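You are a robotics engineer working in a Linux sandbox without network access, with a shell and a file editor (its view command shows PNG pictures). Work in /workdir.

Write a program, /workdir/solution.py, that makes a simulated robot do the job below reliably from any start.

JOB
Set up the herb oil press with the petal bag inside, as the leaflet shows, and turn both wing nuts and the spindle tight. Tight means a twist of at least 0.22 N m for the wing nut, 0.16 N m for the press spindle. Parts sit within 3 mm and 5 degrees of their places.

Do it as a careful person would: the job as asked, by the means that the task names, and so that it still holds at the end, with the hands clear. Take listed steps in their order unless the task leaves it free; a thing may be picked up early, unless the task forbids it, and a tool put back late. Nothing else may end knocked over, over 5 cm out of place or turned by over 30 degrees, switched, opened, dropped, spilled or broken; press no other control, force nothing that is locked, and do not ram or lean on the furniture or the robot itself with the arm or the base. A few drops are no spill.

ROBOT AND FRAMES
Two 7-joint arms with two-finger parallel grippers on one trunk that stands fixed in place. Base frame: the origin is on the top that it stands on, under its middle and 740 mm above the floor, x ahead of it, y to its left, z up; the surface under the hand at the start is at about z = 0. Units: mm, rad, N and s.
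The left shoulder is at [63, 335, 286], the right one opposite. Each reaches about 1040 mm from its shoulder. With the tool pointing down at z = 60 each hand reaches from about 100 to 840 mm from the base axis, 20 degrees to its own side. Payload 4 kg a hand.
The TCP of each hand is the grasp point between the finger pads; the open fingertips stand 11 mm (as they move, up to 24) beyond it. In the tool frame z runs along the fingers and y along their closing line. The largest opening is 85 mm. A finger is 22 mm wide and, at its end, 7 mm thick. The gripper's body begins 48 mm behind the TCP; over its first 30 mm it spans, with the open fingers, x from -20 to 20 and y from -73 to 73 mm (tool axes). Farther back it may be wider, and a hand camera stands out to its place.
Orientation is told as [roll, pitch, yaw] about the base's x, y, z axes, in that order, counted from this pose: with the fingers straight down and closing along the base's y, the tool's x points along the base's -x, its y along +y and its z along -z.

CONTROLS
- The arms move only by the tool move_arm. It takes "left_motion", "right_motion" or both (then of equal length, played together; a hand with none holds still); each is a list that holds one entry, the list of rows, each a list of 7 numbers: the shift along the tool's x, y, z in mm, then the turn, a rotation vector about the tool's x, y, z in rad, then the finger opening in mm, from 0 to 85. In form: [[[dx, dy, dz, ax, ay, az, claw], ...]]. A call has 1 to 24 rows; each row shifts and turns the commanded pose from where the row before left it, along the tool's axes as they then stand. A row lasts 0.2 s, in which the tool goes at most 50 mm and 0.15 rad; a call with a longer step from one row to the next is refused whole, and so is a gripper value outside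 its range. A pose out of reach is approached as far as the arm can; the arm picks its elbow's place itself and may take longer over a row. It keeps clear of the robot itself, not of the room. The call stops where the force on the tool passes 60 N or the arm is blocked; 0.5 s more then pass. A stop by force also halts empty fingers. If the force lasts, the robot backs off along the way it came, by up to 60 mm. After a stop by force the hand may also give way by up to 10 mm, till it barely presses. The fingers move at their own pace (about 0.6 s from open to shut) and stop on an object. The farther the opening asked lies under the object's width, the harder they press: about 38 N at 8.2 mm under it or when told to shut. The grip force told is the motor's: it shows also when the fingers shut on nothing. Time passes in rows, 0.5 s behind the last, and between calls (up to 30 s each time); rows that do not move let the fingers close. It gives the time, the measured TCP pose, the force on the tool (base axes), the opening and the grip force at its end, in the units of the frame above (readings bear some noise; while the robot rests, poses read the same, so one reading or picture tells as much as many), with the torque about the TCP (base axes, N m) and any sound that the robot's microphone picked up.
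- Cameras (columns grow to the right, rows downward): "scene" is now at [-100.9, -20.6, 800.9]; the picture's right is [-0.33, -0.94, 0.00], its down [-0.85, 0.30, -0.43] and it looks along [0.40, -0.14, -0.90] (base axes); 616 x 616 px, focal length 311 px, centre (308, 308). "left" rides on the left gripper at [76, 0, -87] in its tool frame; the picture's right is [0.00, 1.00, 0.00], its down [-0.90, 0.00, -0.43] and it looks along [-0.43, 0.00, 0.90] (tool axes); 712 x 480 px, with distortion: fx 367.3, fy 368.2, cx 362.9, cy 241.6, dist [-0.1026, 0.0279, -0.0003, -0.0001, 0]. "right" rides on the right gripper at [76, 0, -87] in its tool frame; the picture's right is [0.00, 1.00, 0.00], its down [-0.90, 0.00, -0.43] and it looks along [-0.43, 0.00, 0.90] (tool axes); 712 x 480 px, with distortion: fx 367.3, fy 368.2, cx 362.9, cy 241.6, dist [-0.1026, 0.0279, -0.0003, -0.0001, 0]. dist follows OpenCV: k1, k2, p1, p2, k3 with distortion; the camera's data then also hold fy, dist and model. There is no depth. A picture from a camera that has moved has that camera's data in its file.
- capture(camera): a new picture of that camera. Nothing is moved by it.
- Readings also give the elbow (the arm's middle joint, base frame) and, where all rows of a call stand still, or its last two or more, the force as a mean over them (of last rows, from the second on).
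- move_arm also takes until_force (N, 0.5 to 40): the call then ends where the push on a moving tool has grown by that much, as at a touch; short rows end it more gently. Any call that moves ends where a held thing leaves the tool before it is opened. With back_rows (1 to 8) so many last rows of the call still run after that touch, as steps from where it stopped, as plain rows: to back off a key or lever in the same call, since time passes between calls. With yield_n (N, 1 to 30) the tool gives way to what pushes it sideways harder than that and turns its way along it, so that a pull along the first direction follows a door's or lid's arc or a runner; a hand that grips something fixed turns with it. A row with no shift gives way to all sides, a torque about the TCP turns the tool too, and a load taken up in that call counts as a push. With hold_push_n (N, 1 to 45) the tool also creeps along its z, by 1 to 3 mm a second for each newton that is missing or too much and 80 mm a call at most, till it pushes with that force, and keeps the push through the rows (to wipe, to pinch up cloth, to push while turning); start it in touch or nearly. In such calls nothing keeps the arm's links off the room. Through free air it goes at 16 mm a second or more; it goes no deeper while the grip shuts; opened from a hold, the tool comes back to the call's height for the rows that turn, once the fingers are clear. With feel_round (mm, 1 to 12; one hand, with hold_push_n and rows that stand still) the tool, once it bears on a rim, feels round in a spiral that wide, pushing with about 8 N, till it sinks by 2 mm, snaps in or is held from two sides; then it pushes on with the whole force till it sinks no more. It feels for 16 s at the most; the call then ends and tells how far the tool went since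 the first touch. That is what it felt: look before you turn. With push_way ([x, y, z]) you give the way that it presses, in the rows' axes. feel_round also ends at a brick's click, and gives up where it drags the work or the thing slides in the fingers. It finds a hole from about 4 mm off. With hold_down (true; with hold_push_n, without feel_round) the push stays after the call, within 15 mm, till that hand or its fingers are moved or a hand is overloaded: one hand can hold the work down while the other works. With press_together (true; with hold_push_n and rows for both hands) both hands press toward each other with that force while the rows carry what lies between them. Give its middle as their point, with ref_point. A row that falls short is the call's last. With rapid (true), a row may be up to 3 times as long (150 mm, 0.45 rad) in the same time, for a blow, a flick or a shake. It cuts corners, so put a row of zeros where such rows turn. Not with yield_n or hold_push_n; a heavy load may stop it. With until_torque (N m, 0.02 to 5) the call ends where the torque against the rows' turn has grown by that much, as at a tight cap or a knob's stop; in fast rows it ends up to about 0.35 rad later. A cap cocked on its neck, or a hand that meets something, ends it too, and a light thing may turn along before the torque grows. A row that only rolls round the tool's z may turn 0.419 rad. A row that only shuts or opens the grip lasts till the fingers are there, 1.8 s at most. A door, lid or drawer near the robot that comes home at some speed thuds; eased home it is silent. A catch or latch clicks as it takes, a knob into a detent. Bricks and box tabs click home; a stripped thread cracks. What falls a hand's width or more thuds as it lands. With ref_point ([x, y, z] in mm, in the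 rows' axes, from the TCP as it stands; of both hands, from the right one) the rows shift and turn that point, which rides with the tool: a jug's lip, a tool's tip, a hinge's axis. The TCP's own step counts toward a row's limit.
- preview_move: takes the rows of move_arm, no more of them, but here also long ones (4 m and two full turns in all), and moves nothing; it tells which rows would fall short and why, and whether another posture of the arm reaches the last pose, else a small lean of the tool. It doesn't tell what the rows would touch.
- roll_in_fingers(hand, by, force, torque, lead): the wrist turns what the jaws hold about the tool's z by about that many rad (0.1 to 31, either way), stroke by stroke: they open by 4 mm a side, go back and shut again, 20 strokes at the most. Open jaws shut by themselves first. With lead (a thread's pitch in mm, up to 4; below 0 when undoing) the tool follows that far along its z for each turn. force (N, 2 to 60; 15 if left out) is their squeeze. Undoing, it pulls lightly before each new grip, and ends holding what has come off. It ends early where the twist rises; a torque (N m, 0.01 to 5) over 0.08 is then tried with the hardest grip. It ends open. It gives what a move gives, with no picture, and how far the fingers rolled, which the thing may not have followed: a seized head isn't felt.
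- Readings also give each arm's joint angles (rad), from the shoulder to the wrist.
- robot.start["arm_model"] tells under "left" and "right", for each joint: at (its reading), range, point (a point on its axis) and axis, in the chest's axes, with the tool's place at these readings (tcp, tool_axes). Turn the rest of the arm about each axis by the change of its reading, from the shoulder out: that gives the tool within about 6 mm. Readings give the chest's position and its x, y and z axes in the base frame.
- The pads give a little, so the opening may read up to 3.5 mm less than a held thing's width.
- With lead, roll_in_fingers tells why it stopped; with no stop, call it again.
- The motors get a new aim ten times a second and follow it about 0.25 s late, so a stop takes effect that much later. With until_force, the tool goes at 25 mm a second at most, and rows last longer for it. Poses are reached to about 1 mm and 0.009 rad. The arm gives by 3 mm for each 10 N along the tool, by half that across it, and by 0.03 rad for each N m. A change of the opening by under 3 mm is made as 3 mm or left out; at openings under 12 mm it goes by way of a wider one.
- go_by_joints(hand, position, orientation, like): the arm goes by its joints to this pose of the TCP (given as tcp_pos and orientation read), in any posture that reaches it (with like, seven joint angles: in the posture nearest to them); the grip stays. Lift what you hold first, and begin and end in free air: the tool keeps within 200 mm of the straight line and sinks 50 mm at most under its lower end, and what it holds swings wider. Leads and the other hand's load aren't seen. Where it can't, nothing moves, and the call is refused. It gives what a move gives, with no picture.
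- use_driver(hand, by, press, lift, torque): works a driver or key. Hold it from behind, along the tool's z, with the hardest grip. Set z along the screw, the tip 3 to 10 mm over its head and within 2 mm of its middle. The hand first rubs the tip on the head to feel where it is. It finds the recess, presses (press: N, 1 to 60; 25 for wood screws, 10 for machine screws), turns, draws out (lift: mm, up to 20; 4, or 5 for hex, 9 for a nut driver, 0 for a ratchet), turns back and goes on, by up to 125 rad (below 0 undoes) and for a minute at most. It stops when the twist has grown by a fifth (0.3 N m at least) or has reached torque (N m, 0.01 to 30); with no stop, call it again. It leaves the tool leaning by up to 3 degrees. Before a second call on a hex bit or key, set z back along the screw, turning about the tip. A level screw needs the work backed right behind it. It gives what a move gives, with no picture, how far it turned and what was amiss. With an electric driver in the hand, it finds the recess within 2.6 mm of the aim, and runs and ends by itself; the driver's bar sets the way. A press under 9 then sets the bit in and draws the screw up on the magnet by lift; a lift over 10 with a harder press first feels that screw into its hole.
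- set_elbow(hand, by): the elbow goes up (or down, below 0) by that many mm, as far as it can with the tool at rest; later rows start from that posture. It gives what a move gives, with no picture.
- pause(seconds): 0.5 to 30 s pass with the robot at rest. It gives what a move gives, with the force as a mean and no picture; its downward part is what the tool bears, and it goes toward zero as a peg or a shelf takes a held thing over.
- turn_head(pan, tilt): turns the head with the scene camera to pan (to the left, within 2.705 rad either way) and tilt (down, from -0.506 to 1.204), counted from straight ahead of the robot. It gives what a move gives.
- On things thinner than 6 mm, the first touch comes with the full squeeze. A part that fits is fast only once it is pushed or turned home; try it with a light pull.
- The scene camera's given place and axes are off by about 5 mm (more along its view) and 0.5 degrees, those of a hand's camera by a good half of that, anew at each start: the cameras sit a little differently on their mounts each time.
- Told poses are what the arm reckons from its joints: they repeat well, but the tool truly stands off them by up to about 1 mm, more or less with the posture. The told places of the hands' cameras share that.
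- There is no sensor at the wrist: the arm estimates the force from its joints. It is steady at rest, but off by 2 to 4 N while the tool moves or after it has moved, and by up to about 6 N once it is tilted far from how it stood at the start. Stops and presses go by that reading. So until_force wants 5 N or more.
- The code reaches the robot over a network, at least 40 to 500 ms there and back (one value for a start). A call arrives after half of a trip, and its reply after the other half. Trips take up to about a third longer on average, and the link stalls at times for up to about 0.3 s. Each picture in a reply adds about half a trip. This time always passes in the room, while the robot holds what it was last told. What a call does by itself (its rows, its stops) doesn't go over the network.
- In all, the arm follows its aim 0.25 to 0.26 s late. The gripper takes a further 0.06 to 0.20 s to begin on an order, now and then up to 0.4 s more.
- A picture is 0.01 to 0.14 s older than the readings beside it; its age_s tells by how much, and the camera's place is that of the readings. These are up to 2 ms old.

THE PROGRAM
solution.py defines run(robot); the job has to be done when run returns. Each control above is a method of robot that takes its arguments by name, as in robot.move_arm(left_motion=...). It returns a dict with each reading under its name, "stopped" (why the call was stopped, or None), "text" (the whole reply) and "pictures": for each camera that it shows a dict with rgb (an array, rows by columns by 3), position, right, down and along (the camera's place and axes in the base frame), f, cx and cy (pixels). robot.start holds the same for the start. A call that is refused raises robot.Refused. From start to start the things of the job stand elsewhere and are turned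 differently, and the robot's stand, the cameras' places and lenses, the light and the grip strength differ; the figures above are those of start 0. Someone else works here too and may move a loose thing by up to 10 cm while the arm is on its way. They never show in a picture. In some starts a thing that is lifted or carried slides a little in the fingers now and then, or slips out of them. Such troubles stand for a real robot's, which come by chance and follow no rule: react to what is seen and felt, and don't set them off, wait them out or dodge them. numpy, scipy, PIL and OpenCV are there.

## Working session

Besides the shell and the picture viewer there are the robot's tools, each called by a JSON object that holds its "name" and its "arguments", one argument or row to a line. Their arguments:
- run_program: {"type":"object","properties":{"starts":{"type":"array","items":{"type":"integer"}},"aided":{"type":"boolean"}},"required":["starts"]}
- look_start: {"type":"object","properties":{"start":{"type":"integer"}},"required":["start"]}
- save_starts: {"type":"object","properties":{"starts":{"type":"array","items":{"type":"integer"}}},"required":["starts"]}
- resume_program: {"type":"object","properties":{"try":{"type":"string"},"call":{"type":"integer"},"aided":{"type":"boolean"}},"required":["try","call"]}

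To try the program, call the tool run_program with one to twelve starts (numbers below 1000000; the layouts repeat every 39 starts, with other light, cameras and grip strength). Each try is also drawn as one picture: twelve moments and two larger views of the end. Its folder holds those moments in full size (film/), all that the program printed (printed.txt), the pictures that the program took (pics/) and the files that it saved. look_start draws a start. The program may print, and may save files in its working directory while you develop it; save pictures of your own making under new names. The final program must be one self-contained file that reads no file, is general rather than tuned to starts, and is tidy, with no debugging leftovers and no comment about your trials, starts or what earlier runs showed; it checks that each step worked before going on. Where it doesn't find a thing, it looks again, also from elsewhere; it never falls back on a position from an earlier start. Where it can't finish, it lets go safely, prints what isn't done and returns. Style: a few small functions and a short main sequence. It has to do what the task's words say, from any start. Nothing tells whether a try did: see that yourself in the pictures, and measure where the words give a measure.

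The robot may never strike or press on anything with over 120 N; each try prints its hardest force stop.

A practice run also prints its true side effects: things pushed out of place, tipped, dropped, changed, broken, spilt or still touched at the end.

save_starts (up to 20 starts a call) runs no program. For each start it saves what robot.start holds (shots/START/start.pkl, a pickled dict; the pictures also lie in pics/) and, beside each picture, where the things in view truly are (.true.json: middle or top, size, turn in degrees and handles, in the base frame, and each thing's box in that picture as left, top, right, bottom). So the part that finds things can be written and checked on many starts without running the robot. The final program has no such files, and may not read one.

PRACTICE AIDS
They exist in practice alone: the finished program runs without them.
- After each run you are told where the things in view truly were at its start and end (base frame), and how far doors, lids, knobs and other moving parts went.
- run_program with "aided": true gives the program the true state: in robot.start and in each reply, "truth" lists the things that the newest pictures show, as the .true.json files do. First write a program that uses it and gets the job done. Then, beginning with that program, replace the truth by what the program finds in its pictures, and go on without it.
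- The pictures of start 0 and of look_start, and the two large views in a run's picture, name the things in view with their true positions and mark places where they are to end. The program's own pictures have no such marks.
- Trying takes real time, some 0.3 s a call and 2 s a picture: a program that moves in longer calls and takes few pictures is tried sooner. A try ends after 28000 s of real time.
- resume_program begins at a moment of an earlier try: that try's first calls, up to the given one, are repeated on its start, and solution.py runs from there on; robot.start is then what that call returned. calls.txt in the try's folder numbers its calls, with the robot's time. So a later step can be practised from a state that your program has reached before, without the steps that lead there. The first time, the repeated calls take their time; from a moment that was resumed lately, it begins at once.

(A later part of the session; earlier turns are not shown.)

```bash
cd /workdir && cat src/04_plan.py
```

```text
# ---------------------------------------------------------------- the room, and ways through it

@dataclass
class Room:
    """What is known of the table: its things, its walls, which parts are in the press, and which grasps were tried."""
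    things: list
    back: float
    right: float
    left: float
    arms: list = field(default_factory=list)
    fitted: list = field(default_factory=list)
    tried: Counter = field(default_factory=Counter)

    @property
    def base(self):
        return self.all("base")[0]

    def all(self, *kinds):
        return [thing for thing in self.things if thing.kind in kinds]

    def loose(self, *kinds):
        return [thing for thing in self.all(*kinds) if thing not in self.fitted]

    def obstacles(self, *without):
        return [thing for thing in self.things if thing.kind != "board" and thing not in without]

    def relocate(self, thing, frame):
        """Gives a thing another pose; the base takes the fitted parts along."""
        for part in self.fitted if thing is self.base else ():
            part.pose = frame @ inverse(thing.pose) @ part.pose
        thing.pose = frame

    def ground(self, points, margin=0.0):
        """The height of the table or board under points, with the boards grown by a margin."""
        height = np.zeros(np.shape(points)[:-1])
        for board in self.all("board"):
            local = (points - board.pose[:3, 3]) @ board.pose[:3, :3]
            height[(np.abs(local[..., :2]) < board.corners.max(0)[:2] + margin).all(-1)] = BOARD_TOP
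        return height

    def to_walls(self, points):
        return np.minimum(self.back - points[..., 0], np.minimum(points[..., 1] - self.right, self.left - points[..., 1]))

    def gaps(self, arm, tools, spheres, without=None):
        """For each tool pose, the gap of the spheres and the forearm to the things, and to the ground."""
        elbow, wrist = arm.links(arm.joints(tools))
        forearm = np.stack([wrist + share * (elbow - wrist) for share in (0.15, 0.35, 0.6, 1)], -2)
        points = np.concatenate([moved(tools, spheres[:, :3]), forearm], -2)
        radii = np.r_[spheres[:, 3], [48] * 4]
        things = self.obstacles(without) + [other.idle for other in self.arms if other is not arm]
        gap = (np.minimum(distance(things, points, 75.0), self.to_walls(points)) - radii).min(-1)
        return np.minimum(gap, 25), (points[..., 2] - radii - self.ground(points, 3)).min(-1)

    def way(self, arm, goal):
        """Poses from the arm's tool to a goal: directly, or by the lowest detour upward that is clear."""
        spheres, carried = hand_spheres(arm.opening), arm.load and arm.load.thing
        if carried:
            spheres = np.r_[spheres, np.pad(moved(inverse(arm.load.grasp), carried.skin()), ((0, 0), (0, 1)))]
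        ends = np.array([arm.tool, goal])
        at_ends = np.min(self.gaps(arm, ends, spheres, carried), 0) - 1.5
        lowest = max(int(ends[:, 2, 3].min()) - 1, 140 * (apart(*ends) > 150))
        for margin, height in product((20, 10, 3), range(lowest, 600, 30)):
            start, end = (raised(tool, max(0, height - tool[2, 3])) for tool in ends)
            first = arm.joints(start)
            first[5] += 2 * np.pi * np.round((arm.present_joints()[5] - first[5]) / (2 * np.pi))
            up = [*line(ends[0], start), start] if height > ends[0, 2, 3] else []
            down = [end, *line(end, goal)] if height > goal[2, 3] else []
            tools = up + arm.swing(first, arm.joints(end)) + down
            fine = np.array([step for a, b in zip([arm.tool] + tools, tools) for step in line(a, b, 9, 0.05)])
            from_ends = np.linalg.norm(fine[:, None, :3, 3] - ends[:, :3, 3], axis=-1)
            wanted = np.minimum(margin, (at_ends + 0.15 * from_ends).min(1))
            if (np.minimum(*self.gaps(arm, fine, spheres, carried)) >= wanted).all():
                return tools
        raise Trouble(f"the {arm.name} arm has no clear way")

    def go(self, arm, goal):
        """Takes an arm to a pose, once the other one is home."""
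        for other in self.arms:
            if other is not arm and apart(other.tool, other.home) > 30:
                other.follow(self.way(other, other.home))
        arm.raise_elbow()
        arm.follow(self.way(arm, goal))


APPROACH, HOVER = 45, 30


def nearest_arm(room, point):
    return min(room.arms, key=lambda arm: np.linalg.norm(point - arm.shoulder))


def crowding(gap):
    """The cost of a narrow gap."""
    return np.where(gap < 1.5, np.inf, 8 * np.clip(1 - gap / 10, 0, 1) ** 2)


BULK = np.array([sphere for sphere in hand_spheres(40) if sphere[3] > 15])


def effort(room, arm, tools, joints, without):
    """The cost of turning the arm from these joints to tool poses; infinite where it does not reach or its bulk has no room."""
    costs = np.abs(arm.joints(tools) - joints) @ (1, 0.3, 0.3, 0.3, 0.3, 0.4) + 3 * lean(tools) ** 2
    costs += np.maximum(-arm.side * tools[:, 1, 3] - 60, 0) / 40
    costs[~arm.reaches(tools) | ~arm.reaches(backed(tools, APPROACH)) | (tools[:, 2, 2] > -0.3)] = np.inf
    near = np.isfinite(costs)
    if near.any():
        costs[near] += crowding(np.min(room.gaps(arm, np.array([tools[near], backed(tools[near], APPROACH)]), BULK, without), (0, 1)) / 2) / 2
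    return costs


def backed(tools, by):
    return tools @ pose(-by * Z)


def viewpoint(room, arm, thing, earlier):
    """A tool pose whose camera sees a thing from near by, and from another side than the earlier views."""
    tilts = [np.zeros(3), *np.pad(polygon(0.35, 6), ((0, 0), (0, 1)))]
    tools = np.array([pose(thing.middle, tilt) @ pose(turn=yaw * Z) @ DOWN @ pose(-(CAMERA + far * SIGHT))
                      for tilt, yaw, far in product(tilts, np.arange(16) * np.pi / 8, (150, 190, 240, 300))])
    eyes = moved(tools, [CAMERA])[:, 0]
    costs = 0.6 * effort(room, arm, tools, arm.present_joints(), None)
    costs += np.abs(np.linalg.norm(eyes - thing.middle, axis=1) - 110 - 1.8 * thing.radius) / 50
    for view in earlier:
        costs += 8 * np.clip(1 - np.arccos(np.clip(unit(eyes - thing.middle) @ unit(view.eye - thing.middle), -1, 1)) / 0.8, 0, 1)
    order = [i for i in np.argsort(costs)[:200] if np.isfinite(costs[i])]
    gaps = np.minimum(*room.gaps(arm, tools[order], hand_spheres(WIDE_OPEN))) if order else []
    points = moved(thing.pose, thing.skin()[::5])
    rated = [(costs[i] + 6 * np.any([other.hides(points, eyes[i]) for other in room.obstacles(thing)], 0).mean(), i)
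             for i in [i for i, gap in zip(order, gaps) if gap > 20][:40]]
    if not rated:
        raise Trouble(f"the {arm.name} hand cannot get a look at the {thing.kind}")
    return tools[min(rated)[1]]


# ---------------------------------------------------------------- grasps

@dataclass
class Hold:
    """Where the pads may take a part: how wide it is there, and between which heights on the axis of the hold's frame."""
    width: float
    low: float
    high: float
    steepest: float           # the largest angle of the tool to the axis with which the part is fitted; below 0: none
    bearings: tuple = ()      # the closing line's angles about the axis; any angle if there are none
    skew: float = 0.0         # how far the closing line may stray from them
    squeeze: float = 10.0     # how far under the width the fingers are told to go
    aside: float = 0.0        # how far from the axis the pads meet, along the closing line
    frame: np.ndarray = field(default_factory=pose)


ALONG, ACROSS = (0, np.pi), (np.pi / 2, -np.pi / 2)


def endwise(length, radius, squeeze=10):
    """Holds of a lying part by its two ends; they only serve to shift it."""
    return [Hold(length, -radius, radius, -1, ACROSS, squeeze=squeeze, frame=pose(length / 2 * Z, turn * X)) for turn in ACROSS]


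HOLDS = {
    "dish": [Hold(4.5, 9, 26, 0.3, aside=42.8)],
    "cylinder": [Hold(58, 30, 64, 0.55)],
    "bag": [Hold(45, 21, 33, 0.3, squeeze=5), *endwise(35, 15, 5)],
    "piston": [Hold(20, 16, 46, 0.55)],
    "sleeve": [Hold(18, 15, 50, 0.55), *endwise(50, 7)],
    "crossbar": [Hold(30, 1, 14, 0.3, ACROSS, frame=pose(along * X)) for along in (0, -30, 30)],
    "nut": [Hold(18, 2, 12, 0, ACROSS), Hold(41.5, 9, 20.6, -1, ALONG, skew=0.4), *endwise(18, 4)],
    "spindle": [Hold(41, 64, 82, 0, tuple(np.pi / 6 + np.arange(6) * np.pi / 3)), Hold(45, 64, 82, -1), Hold(12, 30, 54, -1)],
}
REVERSIBLE = ("cylinder", "bag", "sleeve", "crossbar")


@dataclass
class Load:
    """A planned or present grasp.  The thing is picked up at `origin`; `grasp` is the tool's pose in its frame."""
    arm: Arm
    thing: Thing
    hold: Hold
    origin: np.ndarray
    grasp: np.ndarray
    opening: float


def turned_over(thing):
    return thing.pose @ pose(thing.corners[:, 2].max() * Z, np.pi * X)


def level_bearing(frame):
    """The angle about a leaning frame's z axis of the direction across it that is level."""
    return np.arctan2(frame[2, 0], -frame[2, 1]) if lean(frame) > 0.1 else 0.0


def bearings_for(frame, hold):
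    """The closing line's angles about a hold's axis, and by how much each strays from the hold's own."""
    level = level_bearing(frame)
    if not hold.bearings:
        lying = np.add.outer(ALONG, (0, -0.3, 0.3)).ravel()
        return [(level + angle, 0) for angle in (lying if lean(frame) > 0.9 else np.arange(16) * np.pi / 8)]
    to_level = np.clip(np.arctan(np.tan(level - hold.bearings[0])), -hold.skew, hold.skew) * (lean(frame) > 0.9)
    return [(angle + stray, stray) for angle in hold.bearings for stray in {0, to_level / 2, to_level}]


def grasps(room, thing, origin, hold, steepest):
    """Tool poses at a hold, none deeper than the ground allows, and a cost for each that grows as the pads cover less."""
    frame, tip, length = origin @ hold.frame, fingertip(hold.width), hold.high - hold.low
    pitches = [pitch for pitch in np.radians(np.arange(-135, 136, 7.5)) if abs(pitch) < steepest]
    local = np.array([pose((0, hold.aside, height), pitch * Y) @ DOWN @ pose((depth - tip) * Z) for pitch in pitches
                      for height in np.arange(hold.low - 8 * abs(np.sin(pitch)) - 1, hold.high + 3, 3)
                      for depth in (0, 5, 10)[:1 + 2 * int(abs(pitch) > 0.2)]])
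    bearings, strays = np.transpose(bearings_for(frame, hold))
    tools = frame @ np.array([pose(turn=(bearing - np.pi / 2) * Z) for bearing in bearings])[:, None] @ local
    tips = moved(tools, grid((-11, 11), np.outer((-1, 1), hold.width / 2 + np.array([0, 7, 15])).ravel(), [tip]))
    skin = moved(origin, thing.skin())
    hovering = np.clip((skin[:, 2] - room.ground(skin, -1)).min(), -2.5, 2.5)
    sunk = np.maximum(room.ground(tips, 2) + hovering + 0.3 - tips[..., 2], 0).max(-1)
    tools[..., :3, 3] -= tools[..., :3, 2] * (sunk / np.maximum(-tools[..., 2, 2], 0.2))[..., None]
    contacts = moved(inverse(tools) @ frame, np.linspace(hold.low, hold.high, 12)[:, None] * Z) - tip * Z
    offsets = np.maximum(hold.width / 2 * np.abs(np.sin(strays)) - 2, 0)[:, None, None, None] * local[:, None, 0, :3]
    covered = [length * ((np.abs(side[..., 0]) < 10.5) & (np.abs(side[..., 2] + 17) < 16.5)).mean(-1)
               for side in (contacts + offsets, contacts - offsets)]
    costs = (4 * (1 - np.minimum(np.mean(covered, 0), 18) / min(length, 18)) + np.abs(contacts[..., 0].mean(-1)) / 20
             + np.maximum(-contacts[..., 2].max(-1) - 3, 0) / 5 + np.abs(strays)[:, None] + 0.3 * (sunk > 0) + 3 * np.abs(tools[..., 2, 1]))
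    good = (np.min(covered, 0) > 2.5) & (np.max(covered, 0) >= 6)
    return tools[good], costs[good]


def reachable_grasps(room, arm, thing, hold, origin, purpose):
    """Grasps that serve a purpose ("fit", "stand" or "shift") as (cost, load), the best first."""
    steepest = {"fit": hold.steepest + 0.01, "stand": 1.2 * hold.frame[2, 2], "shift": np.pi}[purpose]
    if steepest < 0.005:
        return []
    tools, costs = grasps(room, thing, origin, hold, steepest)
    steep = np.arccos(np.clip(-tools[:, :3, 2] @ origin[:3, 2], -1, 1)) * (purpose != "shift")
    costs = costs + effort(room, arm, tools, arm.present_joints(), thing) + steep + 2 * steep ** 2
    costs += np.abs(hold.frame[0, 3]) / 20 + 2 * (1 - hold.frame[2, 2]) + 2 * room.tried[arm, hold.width, purpose]
    usable = np.isfinite(costs) & arm.reaches(raised(tools, APPROACH))
    return [(costs[i], Load(arm, thing, hold, origin, inverse(origin) @ tools[i], 0)) for i in np.argsort(costs) if usable[i]][:1200]


def clearance_costs(room, loads, gap):
    """The cost of bringing the fingers, opened by a gap more than is needed, to grasps of one kind."""
    arm, thing, spheres = loads[0].arm, loads[0].thing, hand_spheres(min(WIDE_OPEN, loads[0].hold.width + gap))
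    tools = np.array([load.origin @ load.grasp for load in loads])
    sweep = np.array([backed(tools, by) for by in (0, 8, 18, 30, APPROACH)])
    clear, above = room.gaps(arm, sweep, spheres, thing)
    own = (thing.distance(moved(sweep, spheres[:, :3]), 50.0) - spheres[:, 3]).min((0, 2))
    return crowding(clear.min(0)) + crowding(2.5 * own) + np.where(above.min(0) > -3, (16 - gap) / 8, np.inf) + crowding(above[-1])


def pick_options(room, thing, purpose):
    """The clear grasps of a thing as (cost, load), the best first, and only a few for each way that the tool points."""
    either_end = thing.kind in REVERSIBLE and lean(thing.pose) > 0.6 and purpose != "shift"
    frames = [thing.pose, turned_over(thing)] if either_end else [thing.pose]
    options = []
    for arm, hold, frame in product(room.arms, HOLDS[thing.kind], frames):
        waiting, clear = reachable_grasps(room, arm, thing, hold, frame, purpose), []
        for first in range(0, len(waiting), 100):
            batch = waiting[first:first + 100]
            if len(clear) > 60 or batch[0][0] > 5 + min([cost for cost, _ in options + clear], default=np.inf):
                break
            extras = np.array([clearance_costs(room, [load for _, load in batch], gap) for gap in (16, 8)])
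            clear += [(cost + extra.min(), replace(load, opening=min(WIDE_OPEN, hold.width + (16, 8)[extra.argmin()])))
                      for (cost, load), extra in zip(batch, extras.T) if np.isfinite(extra.min())]
        options += clear
    return sorted(options, key=lambda option: option[0])


def best_place(room, load, places, costs, rise):
    """Of poses for a held thing, the one that the arm lowers it to best from `rise` above, as (cost, pose)."""
    arm, tools = load.arm, places @ load.grasp
    costs = costs + effort(room, arm, tools, arm.joints(load.origin @ load.grasp), load.thing)
    if load.hold.steepest == 0:
        costs = costs + 4 * np.abs(arm.joints(tools)[:, 5] - FIRST_ROLL)
    free = np.isfinite(costs) & arm.reaches(raised(tools, rise))
    order = [i for i in np.argsort(costs) if free[i]][:30]
    if not order:
        return np.inf, None
    down = np.array([raised(tools[order], by) for by in np.linspace(0, rise, 5)])
    away = np.array([backed(tools[order], by) for by in (0, 15, APPROACH)])
    clear, above = np.min([np.min(room.gaps(arm, sweep, hand_spheres(load.hold.width + gap), load.thing), 1)
                           for sweep, gap in ((down, 0), (away, 10))], 0)
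    total = costs[order] + crowding(clear) + np.where(above > -2, 0, np.inf)
    return total.min(), places[order[total.argmin()]]


FIRST_ROLL = -0.3      # from this angle of the last joint, strokes of half a turn stay well within its range


def best_plan(room, thing, purpose, places, costs, rise):
    """The cheapest way to take a thing to one of some poses, as (cost, load, pose)."""
    best, tried = (np.inf, None, None), Counter()
    for cost, load in pick_options(room, thing, purpose):
        sort = load.arm.name, load.hold.width, round(load.grasp[2, 2], 2), round(load.grasp[2, 0], 1), round(load.grasp[2, 3] / 2)
        tried[sort] += 1
        if cost > best[0] or len(tried) > 60:
            break
        if tried[sort] <= 2:
            more, place = best_place(room, load, places, costs, rise)
            best = min(best, (cost + more, load, place), key=lambda plan: plan[0])
    return best


def spins(frame, count=24):
    return np.array([frame @ pose(turn=angle * Z) for angle in np.arange(count) * 2 * np.pi / count])


def handiness(room, thing, places):
    """The cost of taking a thing from these poses with the tool halfway between its axis and the vertical."""
    down = -unit(places[:, :3, 2] + Z)
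    tools, costs = np.tile(pose(), (len(places), 1, 1)), []
    for arm, way in product(room.arms, (1, -1)):
        side = way * unit(np.cross(down, places[:, :3, 2] + 1e-3 * X))
        tools[:, :3] = np.stack([np.cross(side, down), side, down, moved(places, [thing.centre])[:, 0] - 10 * down], -1)
        costs.append(effort(room, arm, tools, arm.joints(arm.home), thing))
    return np.min(costs, 0)


def free_places(room, thing, attitude):
    """Poses of a thing in an attitude, at any heading, on level ground with room about it; and their costs."""
    spots = grid(np.arange(150, room.back - 150, 30), np.arange(room.right + 160, room.left - 160, 30), [0])
    spots[:, 2] = room.ground(spots, thing.radius + 8)
    space = distance(room.obstacles(thing), spots + 8 * Z, 150.0) - thing.radius
    costs = (np.linalg.norm(spots - thing.middle, axis=1) + np.linalg.norm(spots - room.base.middle, axis=1)) / 400
    costs += 3 * np.clip(1 - space / 70, 0, 1) + handiness(room, thing, np.array([pose(spot) for spot in spots]))
    costs[(space < 20) | (spots[:, 2] != room.ground(spots, -thing.radius - 8))] = np.inf
    resting, chosen = pose(turn=attitude) @ pose(-thing.centre), []
    for i in np.argsort(costs):
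        if len(chosen) < 10 and all(np.linalg.norm(spots[i] - spots[j]) > 50 for j in chosen):
            chosen.append(i)
    places = np.vstack([spins(pose(spots[i] - moved(resting, thing.corners)[:, 2].min() * Z)) @ resting for i in chosen])
    return places, np.repeat(costs[chosen], 24) + handiness(room, thing, places)
```

```bash
cd /workdir && cat src/05_job.py
```

```text
# ---------------------------------------------------------------- finding things

def views_round(room, arm, centre, height, aside, rolls):
    """Pictures from above a place, with the hand rolled to several sides of it."""
    heading, views = np.arctan2(*(centre - arm.shoulder)[1::-1]) + np.pi, []
    arm.opening = WIDE_OPEN
    for roll in rolls:
        tool = pose((*centre[:2], height), (heading + roll) * Z) @ DOWN @ pose(aside * X)
        if arm.reaches(tool) and np.min(room.gaps(arm, tool, hand_spheres(WIDE_OPEN))) > 15:
            room.go(arm, tool)
            views.append(arm.look())
    return views


def overview(room, centre):
    return views_round(room, nearest_arm(room, centre), centre, 313, 60, (-2.1, 0, 2.1))


def head_view(robot, pan=0.0):
    robot.turn_head(pan=pan, tilt=1.1)
    return View(robot.capture(camera="scene")["pictures"]["scene"])


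def get_ready(robot, arms):
    """Finds the table, the base and the boards, and how the hands' cameras truly sit; then the parts."""
    for arm in arms:
        arm.unfold()
    for pan in (0.0, 0.3, -0.3):
        room = read_scene(head_view(robot, pan))
        room.arms, first_guess, views = arms, room.base.pose, []
        room.things += [Thing("column", pose((*place[:2], 0))) for place in (0 * Z, *(arm.shoulder for arm in arms))]
        for arm, board in zip(arms, sorted(room.all("board"), key=lambda board: -board.middle[1])):
            views += overview(room, board.middle + 50 * X)
            if not calibrate(views_round(room, arm, room.base.middle, 200, 0, (2.25, 0.75, -0.75, -2.25)), room.base):
                break
        else:
            for thing in room.all("board", "leaflet"):
                thing.pose = pose((room.base.pose - first_guess)[:3, 3]) @ thing.pose
            find_fixtures(views, room)
            identify(room, views)
            return room
    raise Trouble("the press base was not found")


def find_base(room):
    """Makes sure of the base's place, and looks for it with the head if it is not there."""
    for span in (12, 30):
        arm = nearest_arm(room, room.base.middle)
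        views = views_round(room, arm, room.base.middle, 260, 0, (-1.2, 1.2))
        base = refit(room.base, views, room, span)
        if support(base, views, room.obstacles(room.base)) > 0.55:
            return room.relocate(room.base, base.pose)
        room.go(arm, arm.home)
        seen = read_scene(head_view(arm.robot)).base.pose
        room.relocate(room.base, max(spins(seen, 2), key=lambda frame: frame[:3, 0] @ room.base.pose[:3, 0]))
    raise Trouble("the press base is not to be found any more")


def look_again(room, kind, hints):
    """Looks for parts that are not where they were: about the hints and the boards, then all over the table."""
    inside = np.array([(220, room.right + 200, 0), (room.back - 220, room.left - 200, 0)])
    rounds = [[*hints, *(board.middle + 50 * X for board in room.all("board"))],
              [room.base.middle], grid(inside[:, 0], np.linspace(*inside[:, 1], 4), [0])]
    views = []
    for centres in rounds:
        for centre in sorted(np.clip(centres, *inside), key=lambda centre: -centre[1]):
            views += overview(room, centre)
        for thing in room.loose(*PARTS):
            near = nearest_views(views, thing.middle, room)
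            if not (near and convincing(refit(thing, near, room, 3), near, room, 1, thing)):
                room.things.remove(thing)
        identify(room, views)
        if room.loose(kind):
            return
    raise Trouble(f"no {kind} is to be seen")


def inspect(room, arm, thing):
    """Looks at a thing from two sides and fits it closely."""
    views, arm.opening = [], WIDE_OPEN
    for _ in range(2):
        room.go(arm, viewpoint(room, arm, thing, views))
        views.append(arm.look())
    frame = fit_closely(thing, views, room) if thing.kind in PARTS else refit(thing, views, room, 6, UPRIGHT).pose
    if not convincing(thing.at(frame), views, room, 0.85, thing):
        raise Trouble(f"the {thing.kind} is not where it was")
    thing.pose = frame
    return views


# ---------------------------------------------------------------- picking up and putting down

def holding(arm):
    return arm.load is not None and abs(arm.read("opening") - arm.load.opening) < 2.5


def pick(room, load, views):
    arm, thing = load.arm, load.thing
    thing.pose, arm.opening = load.origin, load.opening
    room.go(arm, backed(thing.pose @ load.grasp, APPROACH))
    last = arm.look()
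    if not convincing(refit(thing, [last], room, 3, UPRIGHT), [last], room, 0.7, thing):
        raise Trouble(f"the {thing.kind} has been moved")
    thing.pose = refine(thing, thing.pose, [*views, last], room.obstacles(thing), FREE if lean(thing.pose) > 1e-3 else UPRIGHT)
    goal = thing.pose @ load.grasp
    arm.straight(backed(goal, 25))
    arm.move(line(arm.tool, goal, 5), until_force=8)
    if apart(arm.tool, goal) > 4:
        raise Trouble(f"something is in the way of the {thing.kind}")
    arm.settle(goal)
    width = arm.grip(load.hold.width - load.hold.squeeze)
    if abs(width - load.hold.width) > 3 + 2 * (load.hold.steepest < 0):
        raise Trouble(f"the fingers did not get the {thing.kind}")
    off = (inverse(goal) @ arm.tool)[:3, 3] * (1, 0, 1)
    arm.load = replace(load, origin=thing.pose, grasp=load.grasp @ pose(off), opening=width)
    arm.straight(raised(arm.tool, APPROACH), 12)


def check_grasp(room, arm, view):
    """Sees whether the held thing has slid between the pads, and corrects the grasp."""
    load, tool = arm.load, arm.tool
    if not holding(arm):
        raise Trouble(f"the {load.thing.kind} has slipped out of the fingers")
    thing, others = load.thing, room.obstacles(load.thing)
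    thing.pose = tool @ inverse(load.grasp)
    turns = np.array([tool @ pose(turn=angle * Y) @ inverse(load.grasp) for angle in np.linspace(-0.3, 0.3, 9)])
    slides = grid(np.arange(-9, 10, 1.5), [0], np.arange(-6, 13, 1.5)) @ tool[:3, :3].T
    freedom = np.array([(*tool[:3, 0], 0, 0, 0), (*tool[:3, 2], 0, 0, 0), (0, 0, 0, *tool[:3, 1])])
    slid = best_fit(thing, [(0, thing.pose), *best_frames(thing, turns, slides, [view], others, 1, 4)], [view], others, freedom)
    expected, found = (merit(fit, [view], room, thing) for fit in (thing, slid))
    if found > 0 and expected < 0.7 * found:
        thing.pose, load.grasp = slid.pose, inverse(slid.pose) @ tool


PROBES = sorted(grid(np.arange(-4, 5, 2), np.arange(-4, 5, 2), [0]), key=np.linalg.norm)[:21]


def lower(arm, place, mouth):
    """Lowers the held thing till it rests; where it catches at the mouth that lies above the place, tries round about."""
    load = arm.load
    goal, foot = place @ load.grasp, inverse(load.grasp)[:3, 3]
    arm.settle(raised(goal, mouth + 4), foot)
    for probe in PROBES if mouth else PROBES[:1]:
        above = pose(probe) @ goal
        back_up = [raised(arm.tool, 5), raised(above, arm.tool[2, 3] - goal[2, 3] + 5)] if probe.any() else [arm.tool]
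        arm.move(back_up + line(back_up[-1], raised(above, -4), 3 + 2 * (mouth > 50)), until_force=6)
        if not holding(arm):
            raise Trouble(f"the {load.thing.kind} has slipped out of the fingers")
        if arm.tool[2, 3] - goal[2, 3] < (max(2.5, mouth / 3) if mouth else 5):
            return
    raise Trouble(f"the {load.thing.kind} does not go in")


def release(arm):
    load = arm.load
    load.thing.pose, arm.load = arm.tool @ inverse(load.grasp), None
    arm.grip(load.hold.width + 10)


def withdraw(arm):
    arm.straight(backed(arm.tool, APPROACH), 15)


def set_down(room, arm, place):
    mouth = HOLDER_TOP * (apart(place, room.all("holder")[0].pose) < 8)
    room.go(arm, raised(place @ arm.load.grasp, mouth + HOVER))
    check_grasp(room, arm, arm.look())
    lower(arm, place, mouth)
    release(arm)
    withdraw(arm)


def let_go(room, arm):
    """Frees a hand after a trouble: what it still holds is put back, or else let go where it rests."""
    if holding(arm):
        with suppress(Trouble):
            arm.straight(raised(arm.tool, max(1, 165 - moved(arm.tool @ inverse(arm.load.grasp), arm.load.thing.corners)[:, 2].min())), 15)
            return set_down(room, arm, arm.load.origin)
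    if holding(arm):
        arm.move(line(arm.tool, raised(arm.tool, 25 - arm.tool[2, 3]), 5), until_force=6)
    if arm.load:
        release(arm)
    arm.grip(max(arm.opening, arm.read("opening") + 8))
    arm.move(line(arm.tool, backed(arm.tool, APPROACH * (arm.tool[2, 3] < 200)), 15))


# ---------------------------------------------------------------- the steps of the leaflet

@dataclass
class Step:
    """A part and the heights of its foot: at the end, where it is lowered to, and where it meets what takes it."""
    name: str
    kind: str
    seat: float
    rest: float
    mouth: float
    x: float = 0.0
    pitch: float = 0.0


STEPS = [
    Step("the drip dish into the base's ring", "dish", 12, 12, 16.5),
    Step("the cylinder into the dish", "cylinder", 16, 16, 22),
    Step("the petal bag into the cylinder", "bag", 22, 68, 80),
    Step("the piston onto the bag", "piston", 58, 58, 80),
    *(Step("a sleeve onto a post", "sleeve", SHOULDER_TOP, SHOULDER_TOP, POST_TOP, x) for x in (POST_X, -POST_X)),
    Step("the crossbar onto the sleeves", "crossbar", 111, 111, POST_TOP),
    *(Step("a wing nut onto a post, tight", "nut", 124.5, 131.5, POST_TOP, x, 1.25) for x in (POST_X, -POST_X)),
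    Step("the spindle into the crossbar, tight", "spindle", 104.5, 120.5, 125, 0, 4),
]


def place_for(room, step, height):
    place = room.base.pose @ pose((step.x, 0, height))
    if step.kind in ("bag", "piston"):
        place[:2, 3] = room.all("cylinder")[0].middle[:2]
    return place


@dataclass
class Move:
    """A part's next move: into the press ("fit"), onto its foot ("stand"), or as it lies to a better place ("shift")."""
    purpose: str
    cost: float
    load: Load
    place: np.ndarray


DETOURS = {"fit": 0, "stand": 6, "shift": 15}      # about what the moves cost that have to follow


def plan_move(room, thing, step, purpose):
    if thing.kind in ("bag", "sleeve"):
        thing.pose = thing.pose @ pose(turn=level_bearing(thing.pose) * Z)
    if purpose == "fit":
        targets = spins(place_for(room, step, step.rest), 2 if thing.kind == "crossbar" else 24), 0, step.mouth - step.rest + HOVER
    elif (purpose, thing.kind) == ("stand", "spindle"):
        targets = spins(room.all("holder")[0].pose), 0, HOLDER_TOP + HOVER
    else:
        targets = *free_places(room, thing, np.eye(3) if purpose == "stand" else thing.pose[:3, :3]), HOVER
    cost, load, place = best_plan(room, thing, purpose, *targets)
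    return Move(purpose, cost + DETOURS[purpose], load, place)


def next_move(room, things, step):
    """The best move for one of these things; if none can be grasped, one that takes a neighbour out of the way."""
    best = Move("", np.inf, None, None)
    for purpose, thing in product(DETOURS, things):
        if best.cost > DETOURS[purpose] + 7:
            best = min(best, plan_move(room, thing, step, purpose), key=lambda move: move.cost)
    for other in sorted(room.loose(*PARTS), key=lambda other: apart(other.pose, things[0].pose)):
        if not best.load and other not in things and np.linalg.norm(other.middle - things[0].middle) < other.radius + 80:
            best = plan_move(room, other, step, "shift")
    if not best.load:
        raise Trouble(f"the {step.kind} cannot be grasped")
    return best


def sight_base(room, view):
    """Corrects the base's place by a picture from just above it."""
    base = refit(room.base, [view], room, 6, UPRIGHT)
    if not convincing(base, [view], room, 0.85, room.base):
        raise Trouble("the press base has been moved")
    room.relocate(room.base, base.pose)


def confirm(room, arm, thing, step, height):
    """Draws the hand back and sees whether a part stands in the press at a height; if not, finds out how it stands."""
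    withdraw(arm)
    place, others = place_for(room, step, height), room.obstacles(thing)
    thing.pose = place @ pose(turn=rotation(inverse(place) @ thing.pose)[2] * Z)
    view = arm.look()
    sight_base(room, view)
    place = place_for(room, step, height)
    guesses = best_frames(thing, spins(place, 36 if step.pitch else 2), grid((-1, 0, 1), (-1, 0, 1), [0]), [view], others, 1, 2)
    fit = best_fit(thing, guesses, [view], others, FLAT)
    if convincing(fit, [view], room, 0.85, thing) and apart(fit.pose, place) < 2.5:
        thing.pose = fit.pose
    else:
        inspect(room, arm, thing)


def put_in(room, arm, step, place):
    """Lowers the held part into the press; a thread is started with a firm stroke about the part's own axis."""
    load, mouth, spin = arm.load, step.mouth - step.rest, inverse(place_for(room, step, step.rest)) @ place
    room.go(arm, raised(place @ load.grasp, mouth + HOVER))
    view = arm.look()
    check_grasp(room, arm, view)
    sight_base(room, view)
    lower(arm, place_for(room, step, step.rest) @ spin, mouth)
    if step.pitch:
        part = arm.tool @ inverse(load.grasp)
        arm.move([part @ pose(-(1 + step.pitch * angle / (2 * np.pi)) * Z, -angle * Z) @ load.grasp for angle in np.linspace(0, 1.3, 11)])
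    release(arm)
    confirm(room, arm, load.thing, step, step.rest if step.pitch else step.seat)


def bring(room, step):
    """Makes one move with a part that a step needs."""
    if not room.loose(step.kind):
        raise Trouble(f"no {step.kind} was seen")
    move = next_move(room, room.loose(step.kind), step)
    arm, thing = move.load.arm, move.load.thing
    if (move.purpose, thing.kind) == ("stand", "spindle"):
        inspect(room, arm, room.all("holder")[0])
    views = inspect(room, arm, thing)
    move = next_move(room, [thing], step) if thing.kind == step.kind else plan_move(room, thing, step, "shift")
    if not move.load or move.load.thing is not thing:
        return
    arm = move.load.arm
    room.tried[arm, move.load.hold.width, move.purpose] += 1
    pick(room, move.load, views)
    if move.purpose == "fit":
        put_in(room, arm, step, move.place)
    else:
        set_down(room, arm, move.place)


# ---------------------------------------------------------------- turning tight

STROKE = (-1.7, 1.6)            # the last joint's angles between which the fingers drive a wing nut
NUT_LOOSE, NUT_CLEAR = 21, 48   # openings: round the hub without pinching it, and clear of the wings
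NUT_TWIST, SPINDLE_TWIST = 0.45, 0.25


def twist_rises(arm):
    """Goes on in small steps from where a stroke met resistance; tells whether the nut is tight."""
    for _ in range(8):
        if abs(arm.read("torque")[2]) > NUT_TWIST:
            return True
        arm.roll(0.08)
    return abs(arm.read("torque")[2]) > NUT_TWIST


def turn_nut(arm):
    """Drives a wing nut by its wings, half a turn at a time, till it is tight."""
    arm.grip(NUT_LOOSE)
    for _ in range(24):
        if arm.roll(max(0.05, STROKE[1] - arm.present_joints()[5]), until_torque=0.33) and twist_rises(arm):
            arm.opening = NUT_LOOSE + 13
            return arm.roll(-0.5)
        if arm.present_joints()[5] > STROKE[1] - 0.1:
            arm.opening = NUT_CLEAR
            arm.roll(STROKE[0] - STROKE[1], then=NUT_LOOSE)
    raise Trouble("the wing nut does not get tight")


def turn_spindle(arm, pitch):
    for _ in range(6):
        stopped = arm.call("roll_in_fingers", hand=arm.name, by=12.5, force=10, torque=SPINDLE_TWIST, lead=pitch)
        arm.opening = float(arm.read("opening"))
        if stopped and "torque" in stopped:
            return
        if stopped:
            break
    raise Trouble("the spindle does not get tight")


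def tighten(room, thing, step):
    """Takes a started wing nut or spindle between the fingers, from straight above, and turns it tight."""
    hold = HOLDS[thing.kind][0]
    at = place_for(room, step, 0)[:3, 3] * (1, 1, 0) + (thing.pose[2, 3] + hold.low + fingertip(hold.width)) * Z
    heading = np.arctan2(thing.pose[1, 0], thing.pose[0, 0]) - np.pi / 2
    tools = np.array([pose(at, (heading + bearing) * Z) @ DOWN for bearing in hold.bearings])
    arms = [arm for arm in room.arms if arm.reaches(tools).any()]
    if not arms:
        raise Trouble(f"the {thing.kind} is out of reach")
    arm = min(arms, key=lambda arm: apart(arm.tool, tools[0]))
    tool = tools[np.abs(arm.joints(tools)[:, 5] - np.mean(STROKE)).argmin()]
    arm.opening = hold.width + 12
    room.go(arm, backed(tool, 30))
    arm.move(line(arm.tool, tool, 5), until_force=8)
    if apart(arm.tool, tool) > 4:
        raise Trouble(f"something is in the way of the {thing.kind}")
    arm.settle(tool)
    if thing.kind == "nut":
        turn_nut(arm)
    else:
        turn_spindle(arm, step.pitch)
    confirm(room, arm, thing, step, step.seat)


# ---------------------------------------------------------------- the job

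def in_press(room, thing, step, highest):
    """Whether a part stands straight on a step's axis, between its seat and a height."""
    local = inverse(place_for(room, step, 0)) @ thing.pose
    return np.hypot(*local[:2, 3]) < 3 and step.seat - 3 < local[2, 3] < highest + 3 and local[2, 2] > np.cos(0.08)


def advance(room, step):
    """Does the next thing that a step needs; tells whether the step is done."""
    highest = step.rest if step.pitch else step.seat
    thing = next((thing for thing in room.loose(step.kind) if in_press(room, thing, step, highest)), None)
    if thing is None:
        bring(room, step)
        return False
    if step.pitch:
        tighten(room, thing, step)
    if in_press(room, thing, step, step.seat):
        room.fitted.append(thing)
    return thing in room.fitted


def recover(room, step):
    hints = [arm.tool[:3, 3] for arm in room.arms if apart(arm.tool, arm.home) > 30]
    for arm in room.arms:
        let_go(room, arm)
    find_base(room)
    look_again(room, step.kind, hints)


def carry_out(room, step):
    room.tried.clear()
    troubles = []
    for _ in range(14):
        try:
            if troubles and troubles[-1]:
                recover(room, step)
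            if advance(room, step):
                return
            troubles.append(None)
        except Trouble as trouble:
            troubles.append(trouble)
            if sum(map(bool, troubles)) > 6:
                raise
    raise Trouble(f"the {step.kind} does not stay in its place")


def clear_hands(room):
    for arm in room.arms:
        with suppress(Trouble):
            let_go(room, arm)
            room.go(arm, arm.home)


def run(robot):
    room, open_steps = None, list(STEPS)
    try:
        room = get_ready(robot, [Arm(robot, name) for name in ("left", "right")])
        while open_steps:
            carry_out(room, open_steps[0])
            open_steps.pop(0)
        print("The press is set up; both wing nuts and the spindle are tight.")
    except Trouble as trouble:
        print(f"Stopped because {trouble}. Not done: {'; '.join(step.name for step in open_steps)}.")
    if room:
        clear_hands(room)
```

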